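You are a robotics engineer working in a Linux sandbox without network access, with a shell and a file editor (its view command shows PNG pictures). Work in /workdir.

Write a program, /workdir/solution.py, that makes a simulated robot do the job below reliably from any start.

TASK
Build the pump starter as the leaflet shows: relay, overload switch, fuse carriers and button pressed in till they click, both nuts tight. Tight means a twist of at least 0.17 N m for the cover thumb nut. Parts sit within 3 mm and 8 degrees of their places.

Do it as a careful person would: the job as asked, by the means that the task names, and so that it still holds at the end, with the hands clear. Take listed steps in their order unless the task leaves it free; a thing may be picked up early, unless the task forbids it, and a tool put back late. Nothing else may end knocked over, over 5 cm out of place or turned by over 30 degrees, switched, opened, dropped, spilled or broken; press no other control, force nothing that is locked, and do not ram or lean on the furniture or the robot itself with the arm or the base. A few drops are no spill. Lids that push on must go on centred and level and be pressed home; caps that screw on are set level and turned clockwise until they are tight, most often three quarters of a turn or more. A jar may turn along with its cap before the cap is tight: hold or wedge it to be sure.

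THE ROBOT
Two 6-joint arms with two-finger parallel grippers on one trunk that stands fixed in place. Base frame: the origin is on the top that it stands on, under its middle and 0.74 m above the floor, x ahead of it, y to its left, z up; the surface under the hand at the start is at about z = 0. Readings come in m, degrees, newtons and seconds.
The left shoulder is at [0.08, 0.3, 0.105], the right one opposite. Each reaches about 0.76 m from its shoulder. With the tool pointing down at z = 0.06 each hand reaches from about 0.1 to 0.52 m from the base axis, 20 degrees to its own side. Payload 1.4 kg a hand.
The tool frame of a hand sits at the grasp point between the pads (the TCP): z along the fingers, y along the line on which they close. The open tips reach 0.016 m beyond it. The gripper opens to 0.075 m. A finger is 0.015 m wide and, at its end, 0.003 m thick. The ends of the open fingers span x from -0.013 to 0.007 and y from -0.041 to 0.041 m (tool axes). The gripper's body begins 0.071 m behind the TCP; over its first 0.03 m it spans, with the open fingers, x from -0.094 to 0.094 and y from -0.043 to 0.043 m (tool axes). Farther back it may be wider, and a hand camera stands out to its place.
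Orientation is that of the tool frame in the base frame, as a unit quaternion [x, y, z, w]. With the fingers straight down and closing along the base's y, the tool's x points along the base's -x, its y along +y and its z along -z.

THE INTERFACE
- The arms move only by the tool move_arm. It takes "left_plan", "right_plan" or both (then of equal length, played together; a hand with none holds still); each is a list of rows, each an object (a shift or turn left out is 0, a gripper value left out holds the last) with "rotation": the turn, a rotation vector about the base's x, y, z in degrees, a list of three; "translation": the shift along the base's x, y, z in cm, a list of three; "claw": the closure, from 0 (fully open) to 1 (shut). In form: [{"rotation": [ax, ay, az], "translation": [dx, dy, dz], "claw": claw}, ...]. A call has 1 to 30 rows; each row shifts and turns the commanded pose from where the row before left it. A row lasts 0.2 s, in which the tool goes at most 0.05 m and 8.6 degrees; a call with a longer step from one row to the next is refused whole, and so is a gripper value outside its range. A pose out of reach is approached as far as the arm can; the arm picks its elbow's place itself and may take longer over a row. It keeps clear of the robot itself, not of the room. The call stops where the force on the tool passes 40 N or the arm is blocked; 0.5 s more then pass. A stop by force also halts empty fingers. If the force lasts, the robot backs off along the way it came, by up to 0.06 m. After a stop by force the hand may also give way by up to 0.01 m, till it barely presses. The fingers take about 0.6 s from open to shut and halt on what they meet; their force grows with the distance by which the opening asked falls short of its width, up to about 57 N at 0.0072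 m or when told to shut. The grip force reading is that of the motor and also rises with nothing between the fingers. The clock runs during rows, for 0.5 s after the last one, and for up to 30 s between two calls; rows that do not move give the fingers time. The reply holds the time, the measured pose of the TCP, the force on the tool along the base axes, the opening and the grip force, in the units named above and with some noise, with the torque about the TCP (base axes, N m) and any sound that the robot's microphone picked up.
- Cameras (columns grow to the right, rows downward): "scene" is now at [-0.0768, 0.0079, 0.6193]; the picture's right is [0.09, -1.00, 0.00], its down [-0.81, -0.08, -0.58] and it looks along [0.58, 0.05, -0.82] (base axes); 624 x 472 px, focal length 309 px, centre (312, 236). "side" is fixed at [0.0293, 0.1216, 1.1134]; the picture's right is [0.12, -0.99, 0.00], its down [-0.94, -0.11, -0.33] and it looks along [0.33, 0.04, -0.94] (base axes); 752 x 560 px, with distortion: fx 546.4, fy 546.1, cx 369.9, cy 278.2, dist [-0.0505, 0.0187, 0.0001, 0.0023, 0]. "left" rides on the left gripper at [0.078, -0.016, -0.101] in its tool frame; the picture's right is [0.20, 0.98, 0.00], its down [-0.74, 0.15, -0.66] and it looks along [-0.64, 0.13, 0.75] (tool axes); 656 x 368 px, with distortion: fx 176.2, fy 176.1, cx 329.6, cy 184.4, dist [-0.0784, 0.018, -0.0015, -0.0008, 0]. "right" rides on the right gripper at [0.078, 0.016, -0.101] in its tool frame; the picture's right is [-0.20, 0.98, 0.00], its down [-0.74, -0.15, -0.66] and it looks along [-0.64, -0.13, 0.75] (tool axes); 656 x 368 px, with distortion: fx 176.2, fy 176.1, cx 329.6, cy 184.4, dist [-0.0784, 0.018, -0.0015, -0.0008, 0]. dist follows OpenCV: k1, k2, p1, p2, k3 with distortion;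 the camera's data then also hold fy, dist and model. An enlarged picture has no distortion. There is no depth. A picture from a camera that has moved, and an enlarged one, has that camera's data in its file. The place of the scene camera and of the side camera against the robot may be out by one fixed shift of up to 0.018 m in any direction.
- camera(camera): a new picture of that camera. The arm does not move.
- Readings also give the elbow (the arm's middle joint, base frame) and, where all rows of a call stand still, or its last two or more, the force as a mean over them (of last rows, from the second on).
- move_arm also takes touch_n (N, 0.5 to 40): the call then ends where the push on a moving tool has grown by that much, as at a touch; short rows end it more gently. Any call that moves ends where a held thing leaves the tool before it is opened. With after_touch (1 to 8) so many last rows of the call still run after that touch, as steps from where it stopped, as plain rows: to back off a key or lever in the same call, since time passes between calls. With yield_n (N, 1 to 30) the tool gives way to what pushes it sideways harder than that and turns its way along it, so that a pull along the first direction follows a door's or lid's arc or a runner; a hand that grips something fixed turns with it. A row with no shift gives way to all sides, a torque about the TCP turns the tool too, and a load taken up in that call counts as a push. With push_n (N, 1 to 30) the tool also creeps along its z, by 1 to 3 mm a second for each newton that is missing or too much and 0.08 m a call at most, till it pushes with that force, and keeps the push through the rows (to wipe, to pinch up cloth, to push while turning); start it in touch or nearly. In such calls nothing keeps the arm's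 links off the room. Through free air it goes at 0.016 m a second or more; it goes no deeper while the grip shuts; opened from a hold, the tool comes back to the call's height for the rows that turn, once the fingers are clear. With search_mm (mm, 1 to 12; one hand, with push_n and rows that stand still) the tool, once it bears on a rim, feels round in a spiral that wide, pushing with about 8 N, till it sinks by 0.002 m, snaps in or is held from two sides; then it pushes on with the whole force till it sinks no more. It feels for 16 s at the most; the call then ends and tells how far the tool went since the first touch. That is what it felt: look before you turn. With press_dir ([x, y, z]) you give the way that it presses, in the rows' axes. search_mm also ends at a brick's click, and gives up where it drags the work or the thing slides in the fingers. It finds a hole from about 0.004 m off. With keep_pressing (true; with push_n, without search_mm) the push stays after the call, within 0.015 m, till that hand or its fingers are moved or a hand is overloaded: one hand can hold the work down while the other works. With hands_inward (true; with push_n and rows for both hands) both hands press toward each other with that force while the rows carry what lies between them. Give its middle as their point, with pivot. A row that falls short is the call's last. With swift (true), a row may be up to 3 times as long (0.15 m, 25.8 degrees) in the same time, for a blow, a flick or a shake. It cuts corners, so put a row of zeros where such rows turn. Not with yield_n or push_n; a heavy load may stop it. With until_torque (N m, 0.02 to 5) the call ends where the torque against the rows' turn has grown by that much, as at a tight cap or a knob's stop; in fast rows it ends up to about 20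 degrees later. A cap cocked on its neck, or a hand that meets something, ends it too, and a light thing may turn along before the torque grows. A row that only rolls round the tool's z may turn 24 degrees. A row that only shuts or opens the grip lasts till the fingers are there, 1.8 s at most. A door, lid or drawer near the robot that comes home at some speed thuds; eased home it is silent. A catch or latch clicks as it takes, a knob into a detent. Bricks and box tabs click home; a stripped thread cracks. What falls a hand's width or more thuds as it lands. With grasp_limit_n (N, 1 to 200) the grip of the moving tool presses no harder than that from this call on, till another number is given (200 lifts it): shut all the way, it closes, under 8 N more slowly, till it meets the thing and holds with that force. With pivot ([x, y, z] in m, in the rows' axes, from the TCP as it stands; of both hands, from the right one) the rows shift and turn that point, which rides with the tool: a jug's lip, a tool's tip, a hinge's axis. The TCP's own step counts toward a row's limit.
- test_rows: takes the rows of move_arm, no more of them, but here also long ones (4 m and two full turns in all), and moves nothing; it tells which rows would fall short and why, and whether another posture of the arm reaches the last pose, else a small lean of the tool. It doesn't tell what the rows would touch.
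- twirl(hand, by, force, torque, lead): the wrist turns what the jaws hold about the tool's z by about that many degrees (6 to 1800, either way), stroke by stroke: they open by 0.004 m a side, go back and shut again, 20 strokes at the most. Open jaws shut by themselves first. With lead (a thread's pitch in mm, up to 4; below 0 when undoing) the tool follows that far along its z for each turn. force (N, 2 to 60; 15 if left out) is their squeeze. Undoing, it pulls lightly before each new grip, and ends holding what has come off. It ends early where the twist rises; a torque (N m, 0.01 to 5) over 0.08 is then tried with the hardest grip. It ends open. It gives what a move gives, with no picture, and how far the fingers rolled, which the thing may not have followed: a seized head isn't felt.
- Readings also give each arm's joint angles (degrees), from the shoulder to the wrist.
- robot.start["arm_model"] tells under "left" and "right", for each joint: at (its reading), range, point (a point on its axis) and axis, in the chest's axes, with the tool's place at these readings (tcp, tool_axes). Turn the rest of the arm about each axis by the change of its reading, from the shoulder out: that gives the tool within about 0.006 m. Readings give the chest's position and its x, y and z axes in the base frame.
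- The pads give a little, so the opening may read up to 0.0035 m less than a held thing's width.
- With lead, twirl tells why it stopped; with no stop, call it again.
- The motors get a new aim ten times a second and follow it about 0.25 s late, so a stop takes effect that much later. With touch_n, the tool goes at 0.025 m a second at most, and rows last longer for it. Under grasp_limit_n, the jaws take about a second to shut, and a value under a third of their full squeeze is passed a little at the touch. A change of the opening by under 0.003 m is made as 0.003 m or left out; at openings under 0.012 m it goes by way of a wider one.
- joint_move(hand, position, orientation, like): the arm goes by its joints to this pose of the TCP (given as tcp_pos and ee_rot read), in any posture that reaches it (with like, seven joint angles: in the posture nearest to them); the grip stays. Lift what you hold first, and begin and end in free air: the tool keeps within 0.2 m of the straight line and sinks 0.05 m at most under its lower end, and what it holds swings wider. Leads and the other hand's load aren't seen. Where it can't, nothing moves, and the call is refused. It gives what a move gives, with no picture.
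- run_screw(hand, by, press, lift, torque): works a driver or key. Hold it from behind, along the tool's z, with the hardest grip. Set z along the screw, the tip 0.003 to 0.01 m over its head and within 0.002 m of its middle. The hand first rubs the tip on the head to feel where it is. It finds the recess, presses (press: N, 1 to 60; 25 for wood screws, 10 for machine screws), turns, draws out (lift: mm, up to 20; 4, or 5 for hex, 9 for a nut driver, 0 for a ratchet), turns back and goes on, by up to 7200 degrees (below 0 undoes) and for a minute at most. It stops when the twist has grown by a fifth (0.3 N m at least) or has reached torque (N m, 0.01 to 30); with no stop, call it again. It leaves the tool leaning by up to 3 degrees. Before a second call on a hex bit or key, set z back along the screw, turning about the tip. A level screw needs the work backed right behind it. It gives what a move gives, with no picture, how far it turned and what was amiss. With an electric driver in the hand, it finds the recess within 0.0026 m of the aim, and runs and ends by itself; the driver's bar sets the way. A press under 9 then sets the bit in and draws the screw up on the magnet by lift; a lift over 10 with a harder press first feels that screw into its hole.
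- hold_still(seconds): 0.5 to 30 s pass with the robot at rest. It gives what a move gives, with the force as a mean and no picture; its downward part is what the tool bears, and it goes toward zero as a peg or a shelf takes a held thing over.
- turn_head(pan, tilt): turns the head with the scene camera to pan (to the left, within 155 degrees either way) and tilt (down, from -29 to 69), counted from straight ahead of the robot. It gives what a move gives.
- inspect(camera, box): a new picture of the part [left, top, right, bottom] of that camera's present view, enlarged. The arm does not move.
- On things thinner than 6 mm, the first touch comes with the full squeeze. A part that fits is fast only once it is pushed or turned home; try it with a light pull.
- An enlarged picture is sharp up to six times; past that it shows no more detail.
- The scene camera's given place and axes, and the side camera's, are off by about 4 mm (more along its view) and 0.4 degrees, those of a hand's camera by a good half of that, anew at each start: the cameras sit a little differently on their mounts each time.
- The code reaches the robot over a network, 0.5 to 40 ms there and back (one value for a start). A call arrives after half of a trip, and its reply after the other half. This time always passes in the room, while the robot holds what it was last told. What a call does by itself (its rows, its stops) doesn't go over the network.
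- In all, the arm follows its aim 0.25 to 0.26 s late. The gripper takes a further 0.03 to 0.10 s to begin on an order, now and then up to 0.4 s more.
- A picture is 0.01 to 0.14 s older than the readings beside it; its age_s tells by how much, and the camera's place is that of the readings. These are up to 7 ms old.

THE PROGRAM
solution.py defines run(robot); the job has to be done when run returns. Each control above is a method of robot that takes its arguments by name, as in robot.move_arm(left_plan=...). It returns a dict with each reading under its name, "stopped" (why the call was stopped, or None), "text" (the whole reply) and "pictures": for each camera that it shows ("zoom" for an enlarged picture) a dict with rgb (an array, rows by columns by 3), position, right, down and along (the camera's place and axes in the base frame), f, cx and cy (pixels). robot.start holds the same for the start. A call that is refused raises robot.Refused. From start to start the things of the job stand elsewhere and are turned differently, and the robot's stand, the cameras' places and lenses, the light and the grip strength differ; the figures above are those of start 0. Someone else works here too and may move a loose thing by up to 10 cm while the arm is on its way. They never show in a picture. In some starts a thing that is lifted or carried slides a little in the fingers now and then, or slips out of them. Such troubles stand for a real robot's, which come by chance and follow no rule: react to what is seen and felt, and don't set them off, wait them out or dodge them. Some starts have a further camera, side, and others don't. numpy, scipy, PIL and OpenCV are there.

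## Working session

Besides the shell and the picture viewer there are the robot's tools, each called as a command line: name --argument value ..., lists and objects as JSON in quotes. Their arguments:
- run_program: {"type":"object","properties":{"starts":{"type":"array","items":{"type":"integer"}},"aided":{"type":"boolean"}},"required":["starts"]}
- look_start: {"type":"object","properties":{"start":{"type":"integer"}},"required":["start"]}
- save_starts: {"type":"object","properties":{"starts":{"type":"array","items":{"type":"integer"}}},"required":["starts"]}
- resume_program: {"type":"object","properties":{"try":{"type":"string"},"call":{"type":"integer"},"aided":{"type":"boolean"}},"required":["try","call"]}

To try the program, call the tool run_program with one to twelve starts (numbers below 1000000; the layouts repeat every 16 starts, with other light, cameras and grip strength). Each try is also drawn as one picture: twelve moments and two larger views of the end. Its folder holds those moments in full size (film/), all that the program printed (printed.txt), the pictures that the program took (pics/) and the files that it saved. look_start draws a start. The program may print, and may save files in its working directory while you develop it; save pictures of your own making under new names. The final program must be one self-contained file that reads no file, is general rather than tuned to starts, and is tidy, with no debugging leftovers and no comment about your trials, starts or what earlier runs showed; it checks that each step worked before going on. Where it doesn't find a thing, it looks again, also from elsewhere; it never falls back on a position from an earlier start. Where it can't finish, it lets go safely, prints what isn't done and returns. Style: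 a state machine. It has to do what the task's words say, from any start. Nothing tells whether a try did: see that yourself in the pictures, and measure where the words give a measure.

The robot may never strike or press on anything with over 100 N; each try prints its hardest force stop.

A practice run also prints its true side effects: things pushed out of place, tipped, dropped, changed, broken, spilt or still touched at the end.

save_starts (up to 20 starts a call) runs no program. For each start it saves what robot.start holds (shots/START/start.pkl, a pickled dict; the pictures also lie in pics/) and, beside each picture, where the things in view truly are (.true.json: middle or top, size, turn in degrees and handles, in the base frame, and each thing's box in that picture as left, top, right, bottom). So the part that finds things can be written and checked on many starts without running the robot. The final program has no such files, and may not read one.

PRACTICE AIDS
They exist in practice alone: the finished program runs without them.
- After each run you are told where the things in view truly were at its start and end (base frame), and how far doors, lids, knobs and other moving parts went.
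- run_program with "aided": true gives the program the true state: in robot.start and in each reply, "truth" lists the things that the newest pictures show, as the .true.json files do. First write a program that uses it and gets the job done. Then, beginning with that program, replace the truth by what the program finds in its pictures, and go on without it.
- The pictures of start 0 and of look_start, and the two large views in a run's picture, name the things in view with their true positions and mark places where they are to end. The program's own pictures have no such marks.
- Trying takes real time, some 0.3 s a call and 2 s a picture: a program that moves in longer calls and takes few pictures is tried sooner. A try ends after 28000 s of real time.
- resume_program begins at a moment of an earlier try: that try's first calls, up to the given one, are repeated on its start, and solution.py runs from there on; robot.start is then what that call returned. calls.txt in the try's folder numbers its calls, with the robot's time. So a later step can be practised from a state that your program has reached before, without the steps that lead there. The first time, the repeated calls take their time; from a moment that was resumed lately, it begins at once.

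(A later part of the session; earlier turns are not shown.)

```bash
cd /workdir && ls -la . src dev && wc -l src/*.py
```

```text
.:
total 44
drwxr-xr-x  8 agent agent 4096 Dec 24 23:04 .
drwxr-xr-x 22 root  root  4096 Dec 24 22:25 ..
drwxr-xr-x  3 agent agent 4096 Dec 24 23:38 dev
-rw-r--r--  1 agent agent  685 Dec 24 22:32 mont.py
drwxr-xr-x  2 agent agent 4096 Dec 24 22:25 pics
drwxr-xr-x 19 agent agent 4096 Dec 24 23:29 runs
drwxr-xr-x 18 agent agent 4096 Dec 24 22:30 shots
-rw-r--r--  1 agent agent 1123 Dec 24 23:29 solution.py
drwxr-xr-x  2 agent agent 4096 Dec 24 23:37 src
drwxr-xr-x  3 agent agent 4096 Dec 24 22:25 start0

dev:
total 179728
drwxr-xr-x 3 agent agent     4096 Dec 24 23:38 .
drwxr-xr-x 8 agent agent     4096 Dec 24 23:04 ..
drwxr-xr-x 2 agent agent     4096 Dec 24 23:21 __pycache__
-rw-r--r-- 1 agent agent 60716925 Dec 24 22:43 basefit.pkl
-rw-r--r-- 1 agent agent     3042 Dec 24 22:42 basefit.py
-rw-r--r-- 1 agent agent 60715599 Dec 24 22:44 basefit2.pkl
-rw-r--r-- 1 agent agent      371 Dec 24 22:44 basefit2.py
-rw-r--r-- 1 agent agent      935 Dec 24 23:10 col0.py
-rw-r--r-- 1 agent agent      775 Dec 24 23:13 det0.py
-rw-r--r-- 1 agent agent     2119 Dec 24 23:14 det1.py
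-rw-r--r-- 1 agent agent     2209 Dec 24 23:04 emu.py
-rw-r--r-- 1 agent agent     2193 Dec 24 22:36 ex.py
-rw-r--r-- 1 agent agent     1778 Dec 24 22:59 fingfit.py
-rw-r--r-- 1 agent agent     1600 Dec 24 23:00 fingfit2.py
-rw-r--r-- 1 agent agent      918 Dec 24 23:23 fric0.py
-rw-r--r-- 1 agent agent     1106 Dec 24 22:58 grip0.py
-rw-r--r-- 1 agent agent     2252 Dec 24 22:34 kin.py
-rw-r--r-- 1 agent agent     1385 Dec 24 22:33 kin0.py
-rw-r--r-- 1 agent agent   368297 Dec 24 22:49 kindata.pkl
-rw-r--r-- 1 agent agent     1148 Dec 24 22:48 kinfit0.py
-rw-r--r-- 1 agent agent     2495 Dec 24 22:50 kinfit1.py
-rw-r--r-- 1 agent agent 57652253 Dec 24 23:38 layouts.pkl
-rw-r--r-- 1 agent agent     1456 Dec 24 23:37 layouts.py
-rw-r--r-- 1 agent agent     1049 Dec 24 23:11 leaf0.py
-rw-r--r-- 1 agent agent     4939 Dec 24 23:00 lib.py
-rw-r--r-- 1 agent agent      473 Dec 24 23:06 parts0.py
-rw-r--r-- 1 agent agent      776 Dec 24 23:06 parts1.py
-rw-r--r-- 1 agent agent     2988 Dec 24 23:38 plan0.py
-rw-r--r-- 1 agent agent      672 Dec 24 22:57 play.py
-rw-r--r-- 1 agent agent     3622 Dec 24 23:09 pm0.py
-rw-r--r-- 1 agent agent  4452514 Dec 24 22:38 stitch.pkl
-rw-r--r-- 1 agent agent     3074 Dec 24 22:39 tri.py

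src:
total 96
drwxr-xr-x 2 agent agent  4096 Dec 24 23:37 .
drwxr-xr-x 8 agent agent  4096 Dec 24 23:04 ..
-rw-r--r-- 1 agent agent  2972 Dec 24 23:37 a_maths.py
-rw-r--r-- 1 agent agent  6183 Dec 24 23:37 b_solids.py
-rw-r--r-- 1 agent agent  7897 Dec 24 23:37 c_models.py
-rw-r--r-- 1 agent agent 11147 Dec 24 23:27 d_vision.py
-rw-r--r-- 1 agent agent  5531 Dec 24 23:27 e_kinematics.py
-rw-r--r-- 1 agent agent  6401 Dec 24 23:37 f_search.py
-rw-r--r-- 1 agent agent 11006 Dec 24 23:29 g_robot.py
-rw-r--r-- 1 agent agent 13131 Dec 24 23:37 h_bench.py
-rw-r--r-- 1 agent agent 10365 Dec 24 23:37 i_plan.py
  101 src/a_maths.py
  128 src/b_solids.py
  154 src/c_models.py
  219 src/d_vision.py
  111 src/e_kinematics.py
  127 src/f_search.py
  242 src/g_robot.py
  251 src/h_bench.py
  200 src/i_plan.py
 1533 total
```

```bash
cd /workdir && cat src/a_maths.py src/b_solids.py src/c_models.py
```

```text
"""Assembles the pump starter of the leaflet with two arms and their cameras.

Lengths are in millimetres and angles in degrees; a pose is a 4 x 4 matrix. Every thing is known
by a model made of convex solids, whose edges are fitted to the pictures. The arms' readings are
corrected by what the hand cameras see, and each part is measured in the fingers before it is set
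in. The class Job at the end is the state machine that goes through the leaflet.
"""
import functools
import itertools

import cv2
import numpy as np
from scipy.optimize import least_squares
from scipy.spatial import ConvexHull, cKDTree
from scipy.spatial.transform import Rotation

# --------------------------------------------------------------------------------------------
# Poses
# --------------------------------------------------------------------------------------------

X, Y, Z = np.eye(3)
inv = np.linalg.inv
norm = np.linalg.norm


def shift(x=0.0, y=0.0, z=0.0):
    pose = np.eye(4)
    pose[:3, 3] = x, y, z
    return pose


def turn(vector):
    """The pose of a turn by a rotation vector in degrees."""
    pose = np.eye(4)
    pose[:3, :3] = cv2.Rodrigues(np.radians(np.asarray(vector, float)))[0]
    return pose


def rx(angle):
    return turn(X * angle)


def ry(angle):
    return turn(Y * angle)


def rz(angle):
    return turn(Z * angle)


def frame(x_axis, y_axis, z_axis, origin):
    pose = np.eye(4)
    pose[:3] = np.column_stack([x_axis, y_axis, z_axis, origin])
    return pose


def apply(pose, points):
    return np.asarray(points, float) @ pose[:3, :3].T + pose[:3, 3]


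def turn_between(start, goal):
    """The rotation vector that takes one pose's axes to the other's."""
    return np.degrees(Rotation.from_matrix(goal[:3, :3] @ start[:3, :3].T).as_rotvec())


def blend(start, goal, share):
    pose = turn(turn_between(start, goal) * share) @ start
    pose[:3, 3] = start[:3, 3] + share * (goal[:3, 3] - start[:3, 3])
    return pose


def heading(vector):
    return float(np.degrees(np.arctan2(vector[1], vector[0])))


def angle_between(a, b):
    return float(np.degrees(np.arctan2(norm(np.cross(a, b)), np.dot(a, b))))


def freedoms(pose, shifts=(0, 0, 0), turns=(0, 0, 0)):
    """Twists along and about a pose's axes, each as large as the doubt about it."""
    twists = [np.r_[0, 0, 0, pose[:3, i] * size] for i, size in enumerate(shifts) if size]
    for i, size in enumerate(turns):
        if size:
            axis = pose[:3, i] * np.radians(size)
            twists.append(np.r_[axis, np.cross(pose[:3, 3], axis)])
    return twists


def screw(twist):
    """The pose that a twist (radians, mm) leads to."""
    angle = norm(twist[:3])
    pose = turn(np.degrees(twist[:3]))
    pose[:3, 3] = twist[3:]
    if angle > 1e-9:
        once = np.cross(twist[:3], twist[3:])
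        pose[:3, 3] += (1 - np.cos(angle)) / angle ** 2 * once
        pose[:3, 3] += (angle - np.sin(angle)) / angle ** 3 * np.cross(twist[:3], once)
    return pose


# --------------------------------------------------------------------------------------------
# Models: bodies made of convex solids
# --------------------------------------------------------------------------------------------


class Solid:
    """A convex piece of one colour. One without a colour only hides what lies behind it."""

    def __init__(self, points, colour=None, traced=True):
        self.points = np.asarray(points, float)
        self.colour = None if colour is None else np.array(colour, float)
        hull = ConvexHull(self.points)
        _, first, face = np.unique(hull.equations.round(4) + 0.0, axis=0,
                                   return_index=True, return_inverse=True)
        self.planes, self.triangles = hull.equations[first], self.points[hull.simplices]
        self.edges = []
        if traced and colour is not None:
            for i, neighbours in enumerate(hull.neighbors):
                for k, j in enumerate(neighbours):
                    if i < j and face[i] != face[j]:
                        self.edges.append((*np.delete(hull.simplices[i], k), face[i], face[j]))

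    def distance(self, points):
        """A lower bound of each point's distance from the solid; negative inside."""
        return (points @ self.planes[:, :3].T + self.planes[:, 3]).max(1)

    def entry(self, origin, rays):
        """How far along each ray the solid begins (infinity for a miss), and the face there."""
        slope = rays @ self.planes[:, :3].T
        slope[np.abs(slope) < 1e-12] = 1e-12
        reach = -(self.planes[:, :3] @ origin + self.planes[:, 3]) / slope
        entering = np.where(slope < 0, reach, -np.inf)
        face = entering.argmax(1)
        near = entering[np.arange(len(rays)), face]
        far = np.where(slope > 0, reach, np.inf).min(1)
        return np.where((near < far) & (near > 0), near, np.inf), face


class Body:
    """A rigid set of solids, with sample points along the edges that a picture may show.

    berth is the room that it needs beyond its own size when it moves.
    """

    def __init__(self, solids, spacing=1.0, berth=0.0):
        self.solids, self.berth = solids, berth
        self.points = np.vstack([s.points for s in solids])
        self.low, self.high = self.points.min(0), self.points.max(0)
        self.starts = np.cumsum([0] + [len(s.points) for s in solids])
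        rows = []
        for solid, start in zip(solids, self.starts):
            for a, b, left, right in solid.edges:
                length = norm(solid.points[a] - solid.points[b])
                count = int(round(length / spacing + 0.1))
                rows += [(start + a, start + b, (k + 0.5) / count, *solid.planes[left, :3],
                          *solid.planes[right, :3]) for k in range(count)]
        rows = np.array(rows).reshape(-1, 9)
        self.ends, self.share = rows[:, :2].astype(int), rows[:, 2:3]
        self.tangents = self.points[self.ends[:, 1]] - self.points[self.ends[:, 0]]
        self.samples = self.points[self.ends[:, 0]] + self.share * self.tangents
        self.tangents /= norm(self.tangents, axis=1, keepdims=True)
        self.faces = rows[:, 3:6], rows[:, 6:9]

    def cloud(self, spacing):
        """Points about that far apart all over the outside."""
        points = [self.points]
        for a, b, c in np.vstack([solid.triangles for solid in self.solids]):
            counts = [int(norm(side) / spacing * 1.5) + 2 for side in (b - a, c - a)]
            u, v = np.array(list(itertools.product(*(np.linspace(0, 1, n) for n in counts)))).T
            points.append((a + np.outer(u, b - a) + np.outer(v, c - a))[u + v < 1.001])
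        points = np.vstack(points)
        points = points[np.all([solid.distance(points) > -0.2 for solid in self.solids], 0)]
        points = points[np.argsort(-points[:, 2], kind="stable")]
        return points[np.unique(np.floor(points / spacing), axis=0, return_index=True)[1]]


def clearance(pieces, cloud, enough=40.0):
    """The least room, up to enough, that moving (body, pose) pieces have from a cloud of points."""
    least = enough
    for body, pose in pieces:
        near = (cloud - pose[:3, 3]) @ pose[:3, :3]
        for axis in range(3):
            near = near[np.abs(near[:, axis] - (body.low[axis] + body.high[axis]) / 2)
                        < (body.high[axis] - body.low[axis]) / 2 + max(least, 0) + body.berth]
        if len(near):
            least = min(least, *(solid.distance(near).min() - body.berth for solid in body.solids))
    return least


def altitude(pieces):
    """The least room that (body, pose or poses) pieces have above the mat."""
    return np.min([(pose[..., 2, :3] @ body.points.T).min(-1) + pose[..., 2, 3] - body.berth
                   for body, pose in pieces], 0)


def block(xs, ys, zs, colour=None, bevel=0.0, traced=True):
    """A box between the given bounds, with all edges bevelled."""
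    corners = np.array(list(itertools.product(xs, ys, zs)), float)
    if bevel:
        inward = np.sign(corners.mean(0) - corners) * bevel
        corners = np.vstack([corners + inward * (1 - axis) for axis in (X, Y, Z)])
    return Solid(corners, colour, traced)


def lathe(profile, colour=None, at=(0, 0), sides=24, traced=True):
    """A convex turned piece from (radius, height) pairs."""
    angles = np.arange(sides) * 2 * np.pi / sides
    return Solid([(at[0] + r * np.cos(a), at[1] + r * np.sin(a), z)
                  for r, z in profile for a in angles], colour, traced)


def rim(outline, profile, colour):
    """A wall round an opening; outline(grow) gives its corners, profile (grow, height) pairs."""
    rings = [np.c_[outline(grow), np.full(len(outline(grow)), z)] for grow, z in profile]
    return [Solid([ring[j] for ring in rings for j in (i - 1, i)], colour)
            for i in range(len(rings[0]))]


def oblong(x, y, half_x, half_y):
    signs = np.array([(-1, -1), (1, -1), (1, 1), (-1, 1)])
    return lambda grow: (x, y) + signs * (half_x + grow, half_y + grow)


def circle(x, y, radius, sides=24):
    angles = np.arange(sides) * 2 * np.pi / sides
    return lambda grow: (x, y) + (radius + grow) * np.c_[np.cos(angles), np.sin(angles)]


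# --------------------------------------------------------------------------------------------
# The things of the job
# --------------------------------------------------------------------------------------------

MAT_HUE, GREEN_HUE, NO_HUE, BLUE_HUE, YELLOW_HUE, ORANGE_HUE, RED_HUE = range(7)
GREY, FLOOR_GREY, DARK, BLACK = (175, 178, 180), (125, 126, 128), (62, 62, 68), (42, 42, 46)
STEEL, GOLD, BRASS, WHITE = (135, 140, 160), (235, 195, 90), (215, 175, 75), (220, 220, 222)
BLUE, YELLOW, GREEN = (45, 90, 200), (215, 175, 40), (60, 180, 90)
ORANGE, RED = (235, 125, 45), (205, 50, 55)

# The housing's frame: origin on the mat under its middle, x to the right, y to the back.
FLOOR, WALL_TOP, NOTCH_FLOOR, STUD_TOP = 13.0, 41.0, 21.0, 97.0
STUDS, NOTCHES, FRONT_WALL = (-67.0, 67.0), (-48.0, -14.0), -51.5


def housing_solids():
    solids = [block((-104.5, 104.5), (-69.7, 69.7), (0, 8), STEEL),
              block((-77, 77), (-52, 52), (8, FLOOR), FLOOR_GREY, traced=False),
              block((-78, 78), (49.9, 53), (6, WALL_TOP), GREY, 0.4),
              block((-78, 78), (-53, -49.9), (6, NOTCH_FLOOR), GREY, 0.4)]
    for span in ((-78, -58.2), (-37.8, -24.2), (-3.8, 78)):
        solids.append(block(span, (-53, -49.9), (NOTCH_FLOOR - 2, WALL_TOP), GREY, 0.4))
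    for side, stud in zip((-1, 1), STUDS):
        solids += [block((side * 74.9, side * 78), (-53, 53), (6, WALL_TOP), GREY, 0.4),
                   lathe([(3.55, 12), (3.55, 75.5)], BRASS, (stud, 0), 16),
                   lathe([(2.4, 75), (2.4, STUD_TOP - 2), (1, STUD_TOP)], WHITE, (stud, 0), 16),
                   block((side * 78, side * 95), (-11, 11), (8, 14))]
        solids += [lathe([(6, 8), (6, 12)], None, (side * 96, y), 8) for y in (-61.5, 61.5)]

    def wall(thickness, top):
        return [(0, FLOOR), (0, top - 1), (1, top), (thickness, top), (thickness, FLOOR)]

    for x, y, half_x, half_y, pitch in ((2, 26, 11.5, 14.45, 7), (44, 27, 9.5, 16.45, 8),
                                        (18, -23, 7.5, 18.45, 9), (48, -23, 7.5, 18.45, 9)):
        solids += rim(oblong(x, y, half_x, half_y), wall(2.8, 22), DARK)
        half = half_x / 2 - 0.2
        solids += [block((x - half, x + half), (v - 2, v + 2), (12, FLOOR + 0.2), GOLD)
                   for v in (y - pitch, y + pitch)]
    solids += rim(oblong(-31, -17, 27.35, 8.35), wall(3.1, 21), GREY)
    solids += rim(circle(-44, 25, 15.35), wall(3.1, 27), GREY)
    return solids


def case(half, colour, bevel=0.6):
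    return block(*((-size, size) for size in half), colour, bevel)


def label(half_x, half_y, top):
    return block((-half_x, half_x), (-half_y, half_y), (top - 1, top + 0.15), WHITE)


def terminal_solids():
    solids = [case((27, 8, 11), ORANGE)]
    for x in (-20, -10, 0, 10, 20):
        solids += [lathe([(2.55, 10), (2.55, 11.2)], WHITE, (x, 0), 12),
                   block((x - 2.25, x + 2.25), (-8.1, 8.1), (-0.5, 4.7), BLACK)]
    return solids


def grommet_solids():
    return [block((-13, 13), (side * 2.4, side * 6), (-11.5, 11.5), BLACK, 0.8) for side in (-1, 1)] + [
        block((-10, 10), (-3, 3), (-8.5, 11.4), BLACK)]


def cover_solids():
    return [case((78, 53, 20), GREY, 0.4), lathe([(25.9, 0), (25.9, 20.2)], YELLOW),
            lathe([(18.1, 0), (18.1, 34.3)], GREY), lathe([(6, 0), (6, 43)], DARK, sides=12),
            block((-35, 35), (-53.15, 53.15), (-12, 12), BLUE),
            *(lathe([(3.3, 0), (3.3, 20.1)], (10, 10, 10), (stud, 0), 12) for stud in STUDS)]


def leaflet_solids():
    def sheet(low, high, colour):
        return Solid(apply(shift(z=3) @ rx(-30), list(itertools.product((-210, 210), (0, 6), (low, high)))), colour)

    return [sheet(0, 110, (200, 198, 185)), sheet(110, 302, None)]


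class Kind:
    """A sort of thing. Its frame is upright, in the middle of its main piece of these half sizes.

    patch: the height and size of the patch of its hue by which it is spotted. marked: a label or
    knob tells its top, and it is laid out on its side. handle: the half sizes and the height of
    the piece to grip, of which the fingers take bite.
    """

    def __init__(self, name, solids, half, hue, round_=False, marked=False, spacing=1.0,
                 patch=None, handle=None, bite=15.0):
        self.name, self.body, self.half = name, Body(solids, spacing), np.array(half, float)
        self.hue, self.round, self.marked, self.bite = hue, round_, marked, bite
        self.radius = norm(self.body.points, axis=1).max()
        self.cloud = self.body.cloud(2.5 * spacing + 0.5)
        self.patch = patch or (min(half) * 1.3, np.median(half))
        self.handle = handle or (half, 0.0)
        self.rests = [shift(z=half[2])]
        if self.radius < 50:
            self.rests += [shift(z=half[0]) @ ry(90), shift(z=half[2]) @ rx(180)]
            self.rests += [] if round_ else [shift(z=half[1]) @ rx(90)]


HOUSING = Kind("housing", housing_solids(), (78, 53, 0), NO_HUE, spacing=2.0, patch=(25, 60))
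LEAFLET = Kind("leaflet", leaflet_solids(), (210, 0, 0), NO_HUE, spacing=6.0)
TERMINAL = Kind("terminal block", terminal_solids(), (27, 8, 11), ORANGE_HUE, bite=10.5)
RELAY = Kind("relay", [case((11, 14, 19), BLUE), label(7.2, 10.1, 19)], (11, 14, 19), BLUE_HUE, marked=True)
OVERLOAD = Kind("overload switch", [case((9, 16, 17), YELLOW), lathe([(4.1, 16), (4.1, 22)], BLACK, sides=12)],
                (9, 16, 17), YELLOW_HUE, marked=True)
FUSE = Kind("fuse carrier", [case((7, 18, 15), GREEN), label(3.5, 12, 15)], (7, 18, 15), GREEN_HUE,
            marked=True, bite=14)
CAPACITOR = Kind("capacitor", [lathe([(14.5, -27), (15, -26.5), (15, 26.5), (14.5, 27)], WHITE),
                               lathe([(15.15, 9), (15.15, 18.7)], BLUE), block((-8, 8), (-8, 8), (27, 34))],
                 (15, 15, 27), NO_HUE, round_=True, patch=(40, 15), bite=19)
GROMMET = Kind("grommet", grommet_solids(), (13, 6, 11.5), NO_HUE, bite=12)
COVER = Kind("cover", cover_solids(), (78, 53, 20), YELLOW_HUE, spacing=2.0, patch=(40, 24),
             handle=((18.1, 18.1, 7.15), 27.15), bite=11)
NUT = Kind("thumb nut", [lathe([(12, -3), (12, 8.5)], DARK), lathe([(7, -8.5), (7, 0)], BLACK),
                         lathe([(3.2, 0), (3.2, 8.6)], (5, 5, 5), sides=12)],
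           (12, 12, 8.5), NO_HUE, round_=True, bite=11.5)
BUTTON = Kind("button", [lathe([(13, -8), (14, -7), (14, 6.3), (12, 8)], RED)], (14, 14, 8), RED_HUE,
              round_=True, bite=11)


class Step:
    """One step of the leaflet: a kind of part and its seat in the housing's frame.

    entry: how far it goes down from where it first meets its seat. lift: how high above the seat
    it is clear of what is round it. finish: what has to happen to it there.
    """

    def __init__(self, kind, place, entry, lift, finish):
        self.kind, self.entry, self.lift, self.finish = kind, entry, lift, finish
        self.seat = shift(*place) @ shift(z=kind.half[2])


COVER_TOP = WALL_TOP + 2 * COVER.half[2]
STEPS = [Step(TERMINAL, (-31, -17, FLOOR), 8, 36, "seat"),
         Step(RELAY, (2, 26, FLOOR), 9, 36, "click"),
         Step(OVERLOAD, (44, 27, FLOOR), 9, 36, "click"),
         Step(FUSE, (18, -23, FLOOR), 9, 36, "click"),
         Step(FUSE, (48, -23, FLOOR), 9, 36, "click"),
         Step(CAPACITOR, (-44, 25, FLOOR), 14, 36, "seat"),
         *(Step(GROMMET, (notch, FRONT_WALL, NOTCH_FLOOR - 3), 23, 36, "seat") for notch in NOTCHES),
         Step(COVER, (0, 0, WALL_TOP), 19, 66, "seat"),
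         *(Step(NUT, (stud, 0, COVER_TOP), 16, 28, "tighten") for stud in STUDS),
         Step(BUTTON, (0, 0, COVER_TOP + 14.3), 9, 25, "click")]


class Thing:
    """One thing on the bench. Its pose is where it was last seen; known says that this still holds."""

    def __init__(self, kind):
        self.kind, self.pose, self.known, self.fitted = kind, None, False, False

    def place(self, pose):
        self.pose, self.known = pose, True
```

```bash
cd /workdir && cat src/d_vision.py src/e_kinematics.py src/f_search.py
```

```text
# --------------------------------------------------------------------------------------------
# Pictures, and fitting models to them
# --------------------------------------------------------------------------------------------

MAT = np.array([75.0, 135, 108])
OPPONENT = np.array([[0.33, 0.34, 0.33], [0.7, -0.7, 0.0], [0.4, 0.4, -0.8]], np.float32)


def tone(rgb):
    """Log brightness and two log colour ratios: edges in them don't depend on the light."""
    return np.log(np.asarray(rgb, np.float32) + 20) @ OPPONENT.T


def picture_pose(picture):
    return frame(picture["right"], picture["down"], picture["along"],
                 np.asarray(picture["position"]) * 1000)


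class View:
    """A picture without distortion, and the pose that its camera is believed to have."""

    def __init__(self, picture, mat=None):
        self.rgb = np.asarray(picture["rgb"])
        self.given = self.pose = picture_pose(picture)
        self.focal = np.array([picture["f"], picture.get("fy", picture["f"])], float)
        self.centre = np.array([picture["cx"], picture["cy"]], float) - 0.5
        self.size = np.array(self.rgb.shape[1::-1])
        if picture.get("dist") is not None:
            lens = np.r_[np.c_[np.diag(self.focal), self.centre], [Z]]
            self.rgb = cv2.undistort(self.rgb, lens, np.asarray(picture["dist"], float))
        self.tones = cv2.GaussianBlur(tone(self.rgb), (0, 0), 0.8)
        self.mat = mat_tone(self) if mat is None else mat
        self.blurred = {}

    def project(self, points):
        local = apply(inv(self.pose), points)
        return local[..., :2] / np.maximum(local[..., 2:], 1.0) * self.focal + self.centre

    def rays(self, pixels):
        """Directions through these pixels, one unit deep."""
        flat = (np.asarray(pixels, float) - self.centre) / self.focal
        return np.c_[flat, np.ones(len(flat))] @ self.pose[:3, :3].T

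    def on_level(self, pixels, height):
        rays = self.rays(pixels)
        return self.pose[:3, 3] + rays * (height - self.pose[2, 3]) / np.minimum(rays[:, 2:], -0.02)

    def depth(self, points):
        return (np.asarray(points) - self.pose[:3, 3]) @ self.pose[:3, 2]

    def shows(self, pixels, margin=3):
        return ((pixels > margin) & (pixels < self.size - 1 - margin)).all(-1)

    def among(self, scene):
        """Those of a scene's (body, pose) that may be in the picture."""
        def inside(body, pose):
            points = apply(pose, body.points)
            pixels = self.project(points)
            return self.depth(points).max() > 0 and (pixels.max(0) > 0).all() and (pixels.min(0) < self.size).all()

        return [piece for piece in scene if inside(*piece)]

    def sample(self, pixels, image=None):
        pixels = np.asarray(pixels, np.float32)
        return cv2.remap(self.tones if image is None else image, pixels[..., 0], pixels[..., 1],
                         cv2.INTER_LINEAR, borderMode=cv2.BORDER_REPLICATE)

    def render(self, pixels, scene):
        """The depth and expected colour at these pixels; scene is a list of (body, pose)."""
        rays = self.rays(pixels)
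        depth = np.full(len(rays), np.inf)
        colour = np.tile(MAT, (len(rays), 1))
        for body, pose in scene:
            outline = self.project(apply(pose, body.points))
            lows = np.minimum.reduceat(outline, body.starts[:-1])
            highs = np.maximum.reduceat(outline, body.starts[:-1])
            near = np.flatnonzero(((pixels >= lows.min(0)) & (pixels <= highs.max(0))).all(1))
            origin, local = apply(inv(pose), self.pose[:3, 3]), rays[near] @ pose[:3, :3]
            u, v = pixels[near].T
            for solid, low, high in zip(body.solids, lows, highs):
                inside = np.flatnonzero((u >= low[0]) & (u <= high[0]) & (v >= low[1]) & (v <= high[1]))
                if len(inside):
                    reach, face = solid.entry(origin, local[inside])
                    hit = reach < depth[near[inside]]
                    where = near[inside[hit]]
                    depth[where] = reach[hit]
                    up = solid.planes[face[hit], :3] @ pose[2, :3]
                    shade = 0.64 + 0.36 * np.maximum(up, -0.4)[:, None]
                    colour[where] = np.nan if solid.colour is None else solid.colour * shade
        return depth, colour


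class Edges:
    """The edges of a body that a view should show, with the change of tone across each."""

    def __init__(self, view, body, pose, others=()):
        sight = apply(inv(pose), view.pose[:3, 3]) - body.samples
        left, right = ((face * sight).sum(1) > 0 for face in body.faces)
        creased = (body.faces[0] * body.faces[1]).sum(1) < 0.9
        points = apply(pose, body.samples)
        pixels, depth = view.project(points), view.depth(points)
        index = np.flatnonzero(((left != right) | (left & creased)) & view.shows(pixels) & (depth > 20))
        points, pixels, depth = points[index], pixels[index], depth[index]
        along = view.project(points + 0.1 * body.tangents[index] @ pose[:3, :3].T) - pixels
        across = np.c_[-along[:, 1], along[:, 0]] / (norm(along, axis=1, keepdims=True) + 1e-9)
        probes = np.vstack([pixels + side * across for side in (-0.1, 0.1, -1.5, 1.5)])
        reach, colour = view.render(probes, [(body, pose), *others])
        reach, tones = reach.reshape(4, -1), tone(colour).reshape(4, -1, 3)
        change = tones[3] - tones[2]
        contrast = norm(np.nan_to_num(change), axis=1)
        seen = (np.abs(reach[:2] - depth) < 0.3 + depth / view.focal[0]).any(0)
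        keep = seen & (contrast > 0.16) & (np.nan_to_num((tones[1] - tones[0]) * change).sum(1) > 0.01)
        self.view, self.index = view, index[keep]
        self.points, self.pixels, self.across = points[keep], pixels[keep], across[keep]
        self.change, self.contrast = change[keep] / contrast[keep, None], contrast[keep]

    def __len__(self):
        return len(self.index)

    def profiles(self, reach):
        """How well the picture matches each edge, for each whole-pixel offset across it."""
        steps = np.arange(-reach - 1, reach + 2)[None, :, None]
        line = self.pixels[:, None] + steps * self.across[:, None]
        along = (self.across[:, ::-1] * (1.5, -1.5))[:, None]
        tones = sum(self.view.sample(line + side * along) for side in (-1, 0, 1)) / 3
        return ((tones[:, 2:] - tones[:, :-2]) * self.change[:, None]).sum(2)

    def candidates(self, reach):
        """The offsets of the peaks across each edge, and how much each is like the edge."""
        match = self.profiles(reach + 1)
        before, here, after = match[:, :-2], match[:, 1:-1], match[:, 2:]
        peak = (here > before) & (here >= after) & (here > 0.03)
        fine = 0.5 * (before - after) / np.minimum(before - 2 * here + after, -1e-6)
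        likeness = np.where(peak, here / (0.25 * self.contrast[:, None] + 0.03), 0)
        likeness = np.minimum(likeness, 2.0) ** 2
        best = np.argsort(-likeness, axis=1)[:, :6]
        offsets = np.arange(-reach, reach + 1) + np.clip(fine, -0.5, 0.5)
        return np.take_along_axis(offsets, best, 1), np.take_along_axis(likeness, best, 1)

    def slopes(self, twists):
        """Pixels of movement across each edge for one unit of each twist."""
        moved = [self.points + 0.01 * (np.cross(t[:3], self.points) + t[3:]) for t in twists]
        return np.column_stack([((self.view.project(m) - self.pixels) * self.across).sum(1) * 100
                                for m in moved])


def assign(offsets, likeness, expected, blur):
    """Softly pairs each edge with the peaks near where it is expected: offset and certainty."""
    odds = likeness * np.exp(-0.5 * ((offsets - expected[:, None]) / blur) ** 2)
    total = odds.sum(1)
    return (odds * offsets).sum(1) / (total + 1e-9), total / (total + 0.15)


class Fit:
    """Where a body was found: its pose, the share of its edges that match, and their number."""

    def __init__(self, pose, score=0.0, count=0, amounts=None, information=None):
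        self.pose, self.score, self.count = pose, score, count
        self.amounts, self.information = amounts, information


def fit(views, body, pose, twists, others=(), reaches=(16, 6, 3), attached=()):
    """Moves a body along the twists until its edges lie on those of the pictures.

    others stay where they are and only hide or back the body; attached (body, pose in the
    body's frame) do the same but move with it. reaches are the search widths in pixels.
    """
    twists = np.array(twists)
    amounts, result = np.zeros(len(twists)), Fit(pose)
    for reach in reaches:
        now = screw(amounts @ twists) @ pose
        scene = [*others, *((part, now @ place) for part, place in attached)]
        edges = [e for e in (Edges(view, body, now, scene) for view in views) if len(e)]
        if sum(map(len, edges)) < 12:
            return Fit(pose)
        offsets, likeness = map(np.vstack, zip(*(e.candidates(reach) for e in edges)))
        slopes = np.vstack([e.slopes(twists) for e in edges])
        step = np.zeros(len(twists))
        for blur in np.geomspace(0.6 * reach, max(0.8, 0.12 * reach), 10):
            target, certainty = assign(offsets, likeness, slopes @ step, blur)
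            weights = certainty / (2 * blur ** 2)
            information = slopes.T @ (weights[:, None] * slopes)
            step = np.linalg.solve(information + np.eye(len(twists)),
                                   slopes.T @ (weights * target) - amounts)
        amounts = amounts + step
        score = assign(offsets, likeness, slopes @ step, 0.8)[1].mean()
        result = Fit(screw(amounts @ twists) @ pose, score, len(offsets), amounts, information)
    return result


def slide(view, body, pose, reach, others=()):
    """The shift in pixels, up to reach, at which the picture best matches the body's edges."""
    edges = Edges(view, body, pose, others)
    if len(edges) < 12:
        return np.zeros(2), 0.0
    stride = max(1, round(reach / 14))
    if stride not in view.blurred:
        view.blurred[stride] = cv2.GaussianBlur(view.tones, (0, 0), 0.6 * stride)
    tones = view.blurred[stride]
    some = slice(None, None, max(1, len(edges) // 350))
    grid = np.arange(-reach, reach + 1, stride)
    shifts = np.array(list(itertools.product(grid, grid)))
    middle = edges.pixels[some, None] + shifts
    span = edges.across[some, None] * (0.6 * stride + 0.6)
    change = view.sample(middle + span, tones) - view.sample(middle - span, tones)
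    match = (change * edges.change[some, None]).sum(2) / (0.4 * edges.contrast[some, None] + 0.03)
    scores = np.clip(match, -0.5, 1).mean(0)
    return shifts[scores.argmax()].astype(float), float(scores.max())


def swing(view, point, pixels):
    """The turn about the camera that moves a point by so many pixels in the picture."""
    before = point - view.pose[:3, 3]
    after = view.rays([view.project(point) + pixels])[0]
    axis = np.cross(before, after)
    about = shift(*view.pose[:3, 3])
    return about @ turn(axis / (norm(axis) + 1e-12) * angle_between(before, after)) @ inv(about)


# --------------------------------------------------------------------------------------------
# The robot's build
# --------------------------------------------------------------------------------------------

SIGN = {"left": 1, "right": -1}
LOWEST = np.array([-148.0, -88, 2, -88, 2, -118])
HIGHEST = np.array([173.0, 118, 175, 88, 178, 118])
UPPER_ARM, FOREARM, WRIST, HAND = 264.0, (245.0, 60.0), 74.0, (44.0, 166.3)
OPEN_GAP, TIP = 75.0, 15.2
DOWN = ry(180)


def shoulder(side):
    return np.array([60.0, 300.0 * SIGN[side], 105.0])


def hinge(axis, angles, origin=(0, 0, 0)):
    """Poses turned about a coordinate axis, one for each angle."""
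    angles = np.radians(angles)
    poses = np.zeros(np.shape(angles) + (4, 4))
    a, b = (axis + 1) % 3, (axis + 2) % 3
    poses[..., axis, axis] = poses[..., 3, 3] = 1
    poses[..., a, a] = poses[..., b, b] = np.cos(angles)
    poses[..., b, a] = np.sin(angles)
    poses[..., a, b] = -np.sin(angles)
    poses[..., :3, 3] = origin
    return poses


def links(side, joints):
    """The poses of the six links and of the tool, for one or many sets of joint angles."""
    q, sign = np.moveaxis(np.asarray(joints, float), -1, 0), SIGN[side]
    steps = (hinge(2, -sign * q[0], shoulder(side)), hinge(1, q[1], (20, 0, 0)),
             hinge(1, q[2] - 90, (0, 0, UPPER_ARM)), hinge(1, q[3] - 90, (FOREARM[0], 0, FOREARM[1])),
             hinge(0, sign * (q[4] - 90), (0, 0, -WRIST)), hinge(2, sign * q[5]),
             shift(-HAND[0], 0, -HAND[1]) @ DOWN)
    return list(itertools.accumulate(steps, np.matmul))


def joints_for(side, poses):
    """The joint angles for one or many tool poses; not a number where the arm is too short."""
    sign = SIGN[side]
    wrist = poses[..., :3, 3] - HAND[0] * poses[..., :3, 0] - HAND[1] * poses[..., :3, 2] - shoulder(side)
    yaw = np.degrees(np.arctan2(wrist[..., 1], wrist[..., 0]))
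    local = hinge(2, -yaw) @ poses
    pitch = np.arctan2(-local[..., 0, 2], -local[..., 2, 2])
    lean = np.degrees(np.arcsin(np.clip(local[..., 1, 2], -1, 1)))
    rest = hinge(0, -lean) @ hinge(1, -np.degrees(pitch)) @ local @ DOWN
    roll = np.degrees(np.arctan2(rest[..., 1, 0], rest[..., 0, 0]))
    out = np.hypot(wrist[..., 0], wrist[..., 1]) + WRIST * np.sin(pitch) - 20
    up = wrist[..., 2] + WRIST * np.cos(pitch)
    length = np.hypot(*FOREARM)
    cosine = (out ** 2 + up ** 2 - UPPER_ARM ** 2 - length ** 2) / (2 * UPPER_ARM * length)
    bend = np.arccos(np.where(np.abs(cosine) < 1, cosine, np.nan))
    lift = np.degrees(np.arctan2(out, up) - np.arctan2(length * np.sin(bend), UPPER_ARM + length * np.cos(bend)))
    elbow = np.degrees(bend + np.arctan2(FOREARM[1], FOREARM[0]))
    return np.stack([-sign * yaw, lift, elbow, np.degrees(pitch) + 180 - lift - elbow,
                     90 + sign * lean, sign * roll], -1)


def gravity_torques(side, chain):
    """About how hard the arm's own weight loads each joint, in N m."""
    weights = ((1, (0, 0, 132), 11.8), (2, (120, 0, 54), 8.3), (3, (0, 0, -50), 4.5),
               (4, (0, 0, -5), 3.4), (5, (0, 0, -65), 6.9))
    torques = np.zeros(chain[0].shape[:-2] + (6,))
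    for joint, axis, sign in ((1, 1, 1), (2, 1, 1), (3, 1, 1), (4, 0, SIGN[side])):
        about = chain[joint][..., :3, axis] * sign
        for link, centre, weight in weights[joint - 1:]:
            lever = (chain[link] @ (*centre, 1) - chain[joint][..., 3]) / 1000
            torques[..., joint] += weight * (lever[..., 0] * about[..., 1] - lever[..., 1] * about[..., 0])
    return torques


def finger_body(sign):
    """One finger in the tool's frame, with its pad at y = 0."""
    def level(z, back, inner, outer, heel):
        return [(x, sign * y, z) for x, y in ((back, inner), (5.7, inner), (5.7, outer), (back, inner + heel))]

    levels = [level(TIP, -5.8, 0.1, 2.95, 1.2), level(-6.4, -23.1, 0.1, 6.4, 2),
              level(-28, -45.1, 2.2, 14.3, 3), level(-42, -63, 3.5, 21, 12),
              level(-53, -94, 4.5, 28, 23), level(-76, -94, 4.5, 28, 23)]
    return Body([Solid(a + b, (52, 52, 56) if i < 2 else None)
                 for i, (a, b) in enumerate(zip(levels, levels[1:]))])


def palm_body(side):
    """The gripper's body and its camera, in the tool's frame."""
    y = -17 * SIGN[side]
    stalk = [(x, v + dy, z + dz) for x, v, z in ((-18, 0, -125), (85, y, -119))
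             for dy in (-6, 6) for dz in (-6, 6)]
    cube = apply(shift(89, y, -114) @ rz(-11 * SIGN[side]) @ ry(-41),
                 list(itertools.product((-12, 12), repeat=3)))
    return Body([block((-94, 8), (-48, 48), (-95, -69)), block((-94, -70), (-17, 17), (-113, -95)),
                 lathe([(31, -200), (31, -95)], None, (-HAND[0], 0), 10), Solid(stalk), Solid(cube)], berth=3)


FINGERS = {sign: finger_body(sign) for sign in (-1, 1)}
PALMS = {side: palm_body(side) for side in SIGN}
LIMBS = {1: Body([block((-38, 38), (-50, 50), (-35, 300))], berth=10),
         2: Body([block((-38, 60), (-50, 50), (-38, 90)), block((60, 275), (-36, 36), (22, 92))], berth=10),
         3: Body([block((-38, 70), (-40, 40), (-108, 32))], berth=8)}
STAND = Body([lathe([(50, 0), (50, 30), (26, 45)], sides=12),
              Solid(apply(ry(-15), lathe([(26, 0), (26, 450)], sides=12).points))]
             + [solid for y in (-300, 300) for solid in (
                 block((22, 98), (y - 102, y + 102), (0, 22)), lathe([(50, 0), (50, 135)], None, (60, y), 12))])


def fingers_at(tool, gap):
    return [(body, tool @ shift(0, sign * gap / 2, 0)) for sign, body in FINGERS.items()]


# --------------------------------------------------------------------------------------------
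# Finding things in a picture
# --------------------------------------------------------------------------------------------

COLOUR_ANGLES = np.radians([245, 84, 62, 28])


def mat_tone(view):
    """The tone of the mat, which fills much of a whole picture."""
    tones = view.tones[::4, ::4].reshape(-1, 3)
    green = tones[(tones[:, 1] < -0.13) & (np.abs(tones[:, 2]) < 0.12)]
    return np.median(green, 0) if len(green) > 200 else tone(MAT)


def hues(tones, mat):
    """Which of the hues each tone is nearest to."""
    table = np.vstack([mat[1:], mat[1:] + (-0.1, 0.07), mat[1:] * 0.15,
                       0.42 * np.c_[np.cos(COLOUR_ANGLES), np.sin(COLOUR_ANGLES)]])
    colour = tones[..., 1:] * 0.5 / np.maximum(norm(tones[..., 1:], axis=-1, keepdims=True), 0.5)
    found = (colour @ table.T - (table ** 2).sum(1) / 2).argmax(-1)
    return np.where((found == MAT_HUE) & (tones[..., 0] < mat[0] - 0.6), NO_HUE, found)


def pixel_grid(low, high, step):
    u, v = np.meshgrid(*(np.arange(a, b, step, dtype=np.float32) for a, b in zip(low, high)))
    return np.stack([u, v], -1)


def hue_picture(view, scene):
    """The hue of each pixel; -1 where a known thing is in the way."""
    found = hues(view.tones, view.mat)
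    grid = pixel_grid((0, 0), view.size, 2)
    hidden = np.isfinite(view.render(grid.reshape(-1, 2), scene)[0]).reshape(grid.shape[:2])
    hidden = cv2.resize(cv2.dilate(hidden.astype(np.uint8), np.ones((2, 2))), None, fx=2, fy=2)
    found[hidden[:view.size[1], :view.size[0]] > 0] = -1
    return found


def from_above(view, image, height, outside):
    """A picture's values on a level grid over the bench, and the grid's points."""
    flat = pixel_grid((-60, -840), (780, 840), 3)
    points = np.dstack([flat, np.full(flat.shape[:2], height)])
    pixels = view.project(points)
    values = cv2.remap(image.astype(np.float32), *np.float32(pixels).transpose(2, 0, 1), cv2.INTER_NEAREST)
    return np.where(view.shows(pixels, 1) & (view.depth(points) > 30), values, outside), points


def spots(view, hue_of, kind, most=5):
    """Places with a patch of the kind's hue and size, the likeliest first."""
    height, size = kind.patch
    like = hue_of == kind.hue
    if kind.hue == NO_HUE:
        like &= (view.tones[..., 0] > view.mat[0] + 0.1) == (kind is CAPACITOR)
    like, points = from_above(view, like, height, 0.0)
    score = cv2.GaussianBlur(like, (0, 0), size / 5) - cv2.GaussianBlur(like, (0, 0), size / 1.7)
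    width = 2 * int(size / 3) + 1
    peaks = (score == cv2.dilate(score, np.ones((width, width)))) & (score > 0.1)
    return points[peaks][np.argsort(-score[peaks])][:most]


def agreement(view, kind, pose, others):
    """The share of a thing's picture that has the right hue (not a number if it is hidden), and
    from -1 to 1 how surely its label or knob is there."""
    outline = view.project(apply(pose, kind.body.points))
    low, high = np.maximum(outline.min(0), 0), np.minimum(outline.max(0), view.size)
    pixels = pixel_grid(low, high, max(1.0, (high - low).max() / 50)).reshape(-1, 2)
    if not len(pixels) or view.depth(pose[:3, 3]) < 30:
        return np.nan, 0.0
    depth, colour = view.render(pixels, [(kind.body, pose)])
    own = (depth < view.render(pixels, others)[0]) & np.isfinite(colour[:, 0])
    if own.sum() < max(40, 0.2 * np.isfinite(depth).sum()):
        return np.nan, 0.0
    expected = hues(tone(colour[own]), tone(MAT))
    right = hues(view.sample(pixels[own][None])[0], view.mat) == expected
    mark = right[expected == NO_HUE] if kind.marked else []
    return right.mean(), (2 * np.sum(mark) - len(mark)) / max(len(mark), 0.02 * own.sum())


def on_mat(pose, doubt=8.0):
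    """The freedoms of a thing that lies on the mat."""
    return freedoms(shift(*pose[:3, 3]), (doubt, doubt, 0.7), (0, 0, doubt))


def judge(view, kind, found, others):
    """One number for how good a fit is; above 0.6 or so it is the thing."""
    share, mark = agreement(view, kind, found.pose, others)
    return found.score * min(1.0, np.nan_to_num(share) + 0.25) + 0.15 * mark


def recognise(view, kind, spot, others, rests):
    """The best way for a thing of this kind to lie near the spot: merit and pose."""
    scale = view.focal[0] / view.depth(spot)
    reach, guesses = int(scale * (10 + kind.radius / 5)), []
    for rest in rests:
        upright = abs(rest[2, 2]) > 0.9
        count = 1 if kind.round and upright else 36 if kind is HOUSING or not upright else 18
        for yaw in 10 * np.arange(count):
            pose = shift(*spot[:2]) @ rz(yaw) @ rest
            pixels, score = slide(view, kind.body, pose, reach, others)
            pose[:3, 3] = view.on_level([view.project(pose[:3, 3]) + pixels], pose[2, 3])[0]
            guesses.append((score, pose))
    best = 0.0, None
    for _, pose in sorted(guesses, key=lambda guess: -guess[0])[:5]:
        found = fit([view], kind.body, pose, on_mat(pose), others, (int(3 + scale * kind.radius / 9), 5, 3))
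        for option in [found] + ([fit([view], kind.body, found.pose @ rx(180), on_mat(pose), others, (4, 3))]
                                 if kind.marked else []):
            merit = judge(view, kind, option, others)
            if merit > best[0] and abs(option.pose[2, 2] - pose[2, 2]) < 0.5:
                best = merit, option.pose
    return best


def find_leaflet(view, hue_of, housing):
    """The leaflet's pose, from where its lower part stands out against the mat."""
    across = np.linspace(-195, 195, 9)
    paper = [(x, rise * 0.58, rise) for x in across for rise in (15, 60)]
    round_it = [(x, -15, 0) for x in across] + [(x, y, y * 1.7) for x in (-228, 228) for y in (3, 10, 20)]
    signs = np.r_[np.full(len(paper), -1), np.ones(len(round_it))]
    on_the_mat = np.where(hue_of < 0, 0, np.where(hue_of == MAT_HUE, 1, -1))
    places = np.insert(pixel_grid((-400, 60), (400, 500), 10).reshape(-1, 2), 2, 0, 1)
    best = 0.0, None
    for yaw in range(-45, 46, 3):
        pixels = view.project(apply(housing, places[:, None] + apply(rz(yaw), paper + round_it)))
        scores = (view.sample(pixels, on_the_mat.astype(np.float32)) * view.shows(pixels) * signs).mean(1)
        if scores.max() > best[0]:
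            best = scores.max(), housing @ shift(*places[scores.argmax()]) @ rz(yaw)
    return best
```

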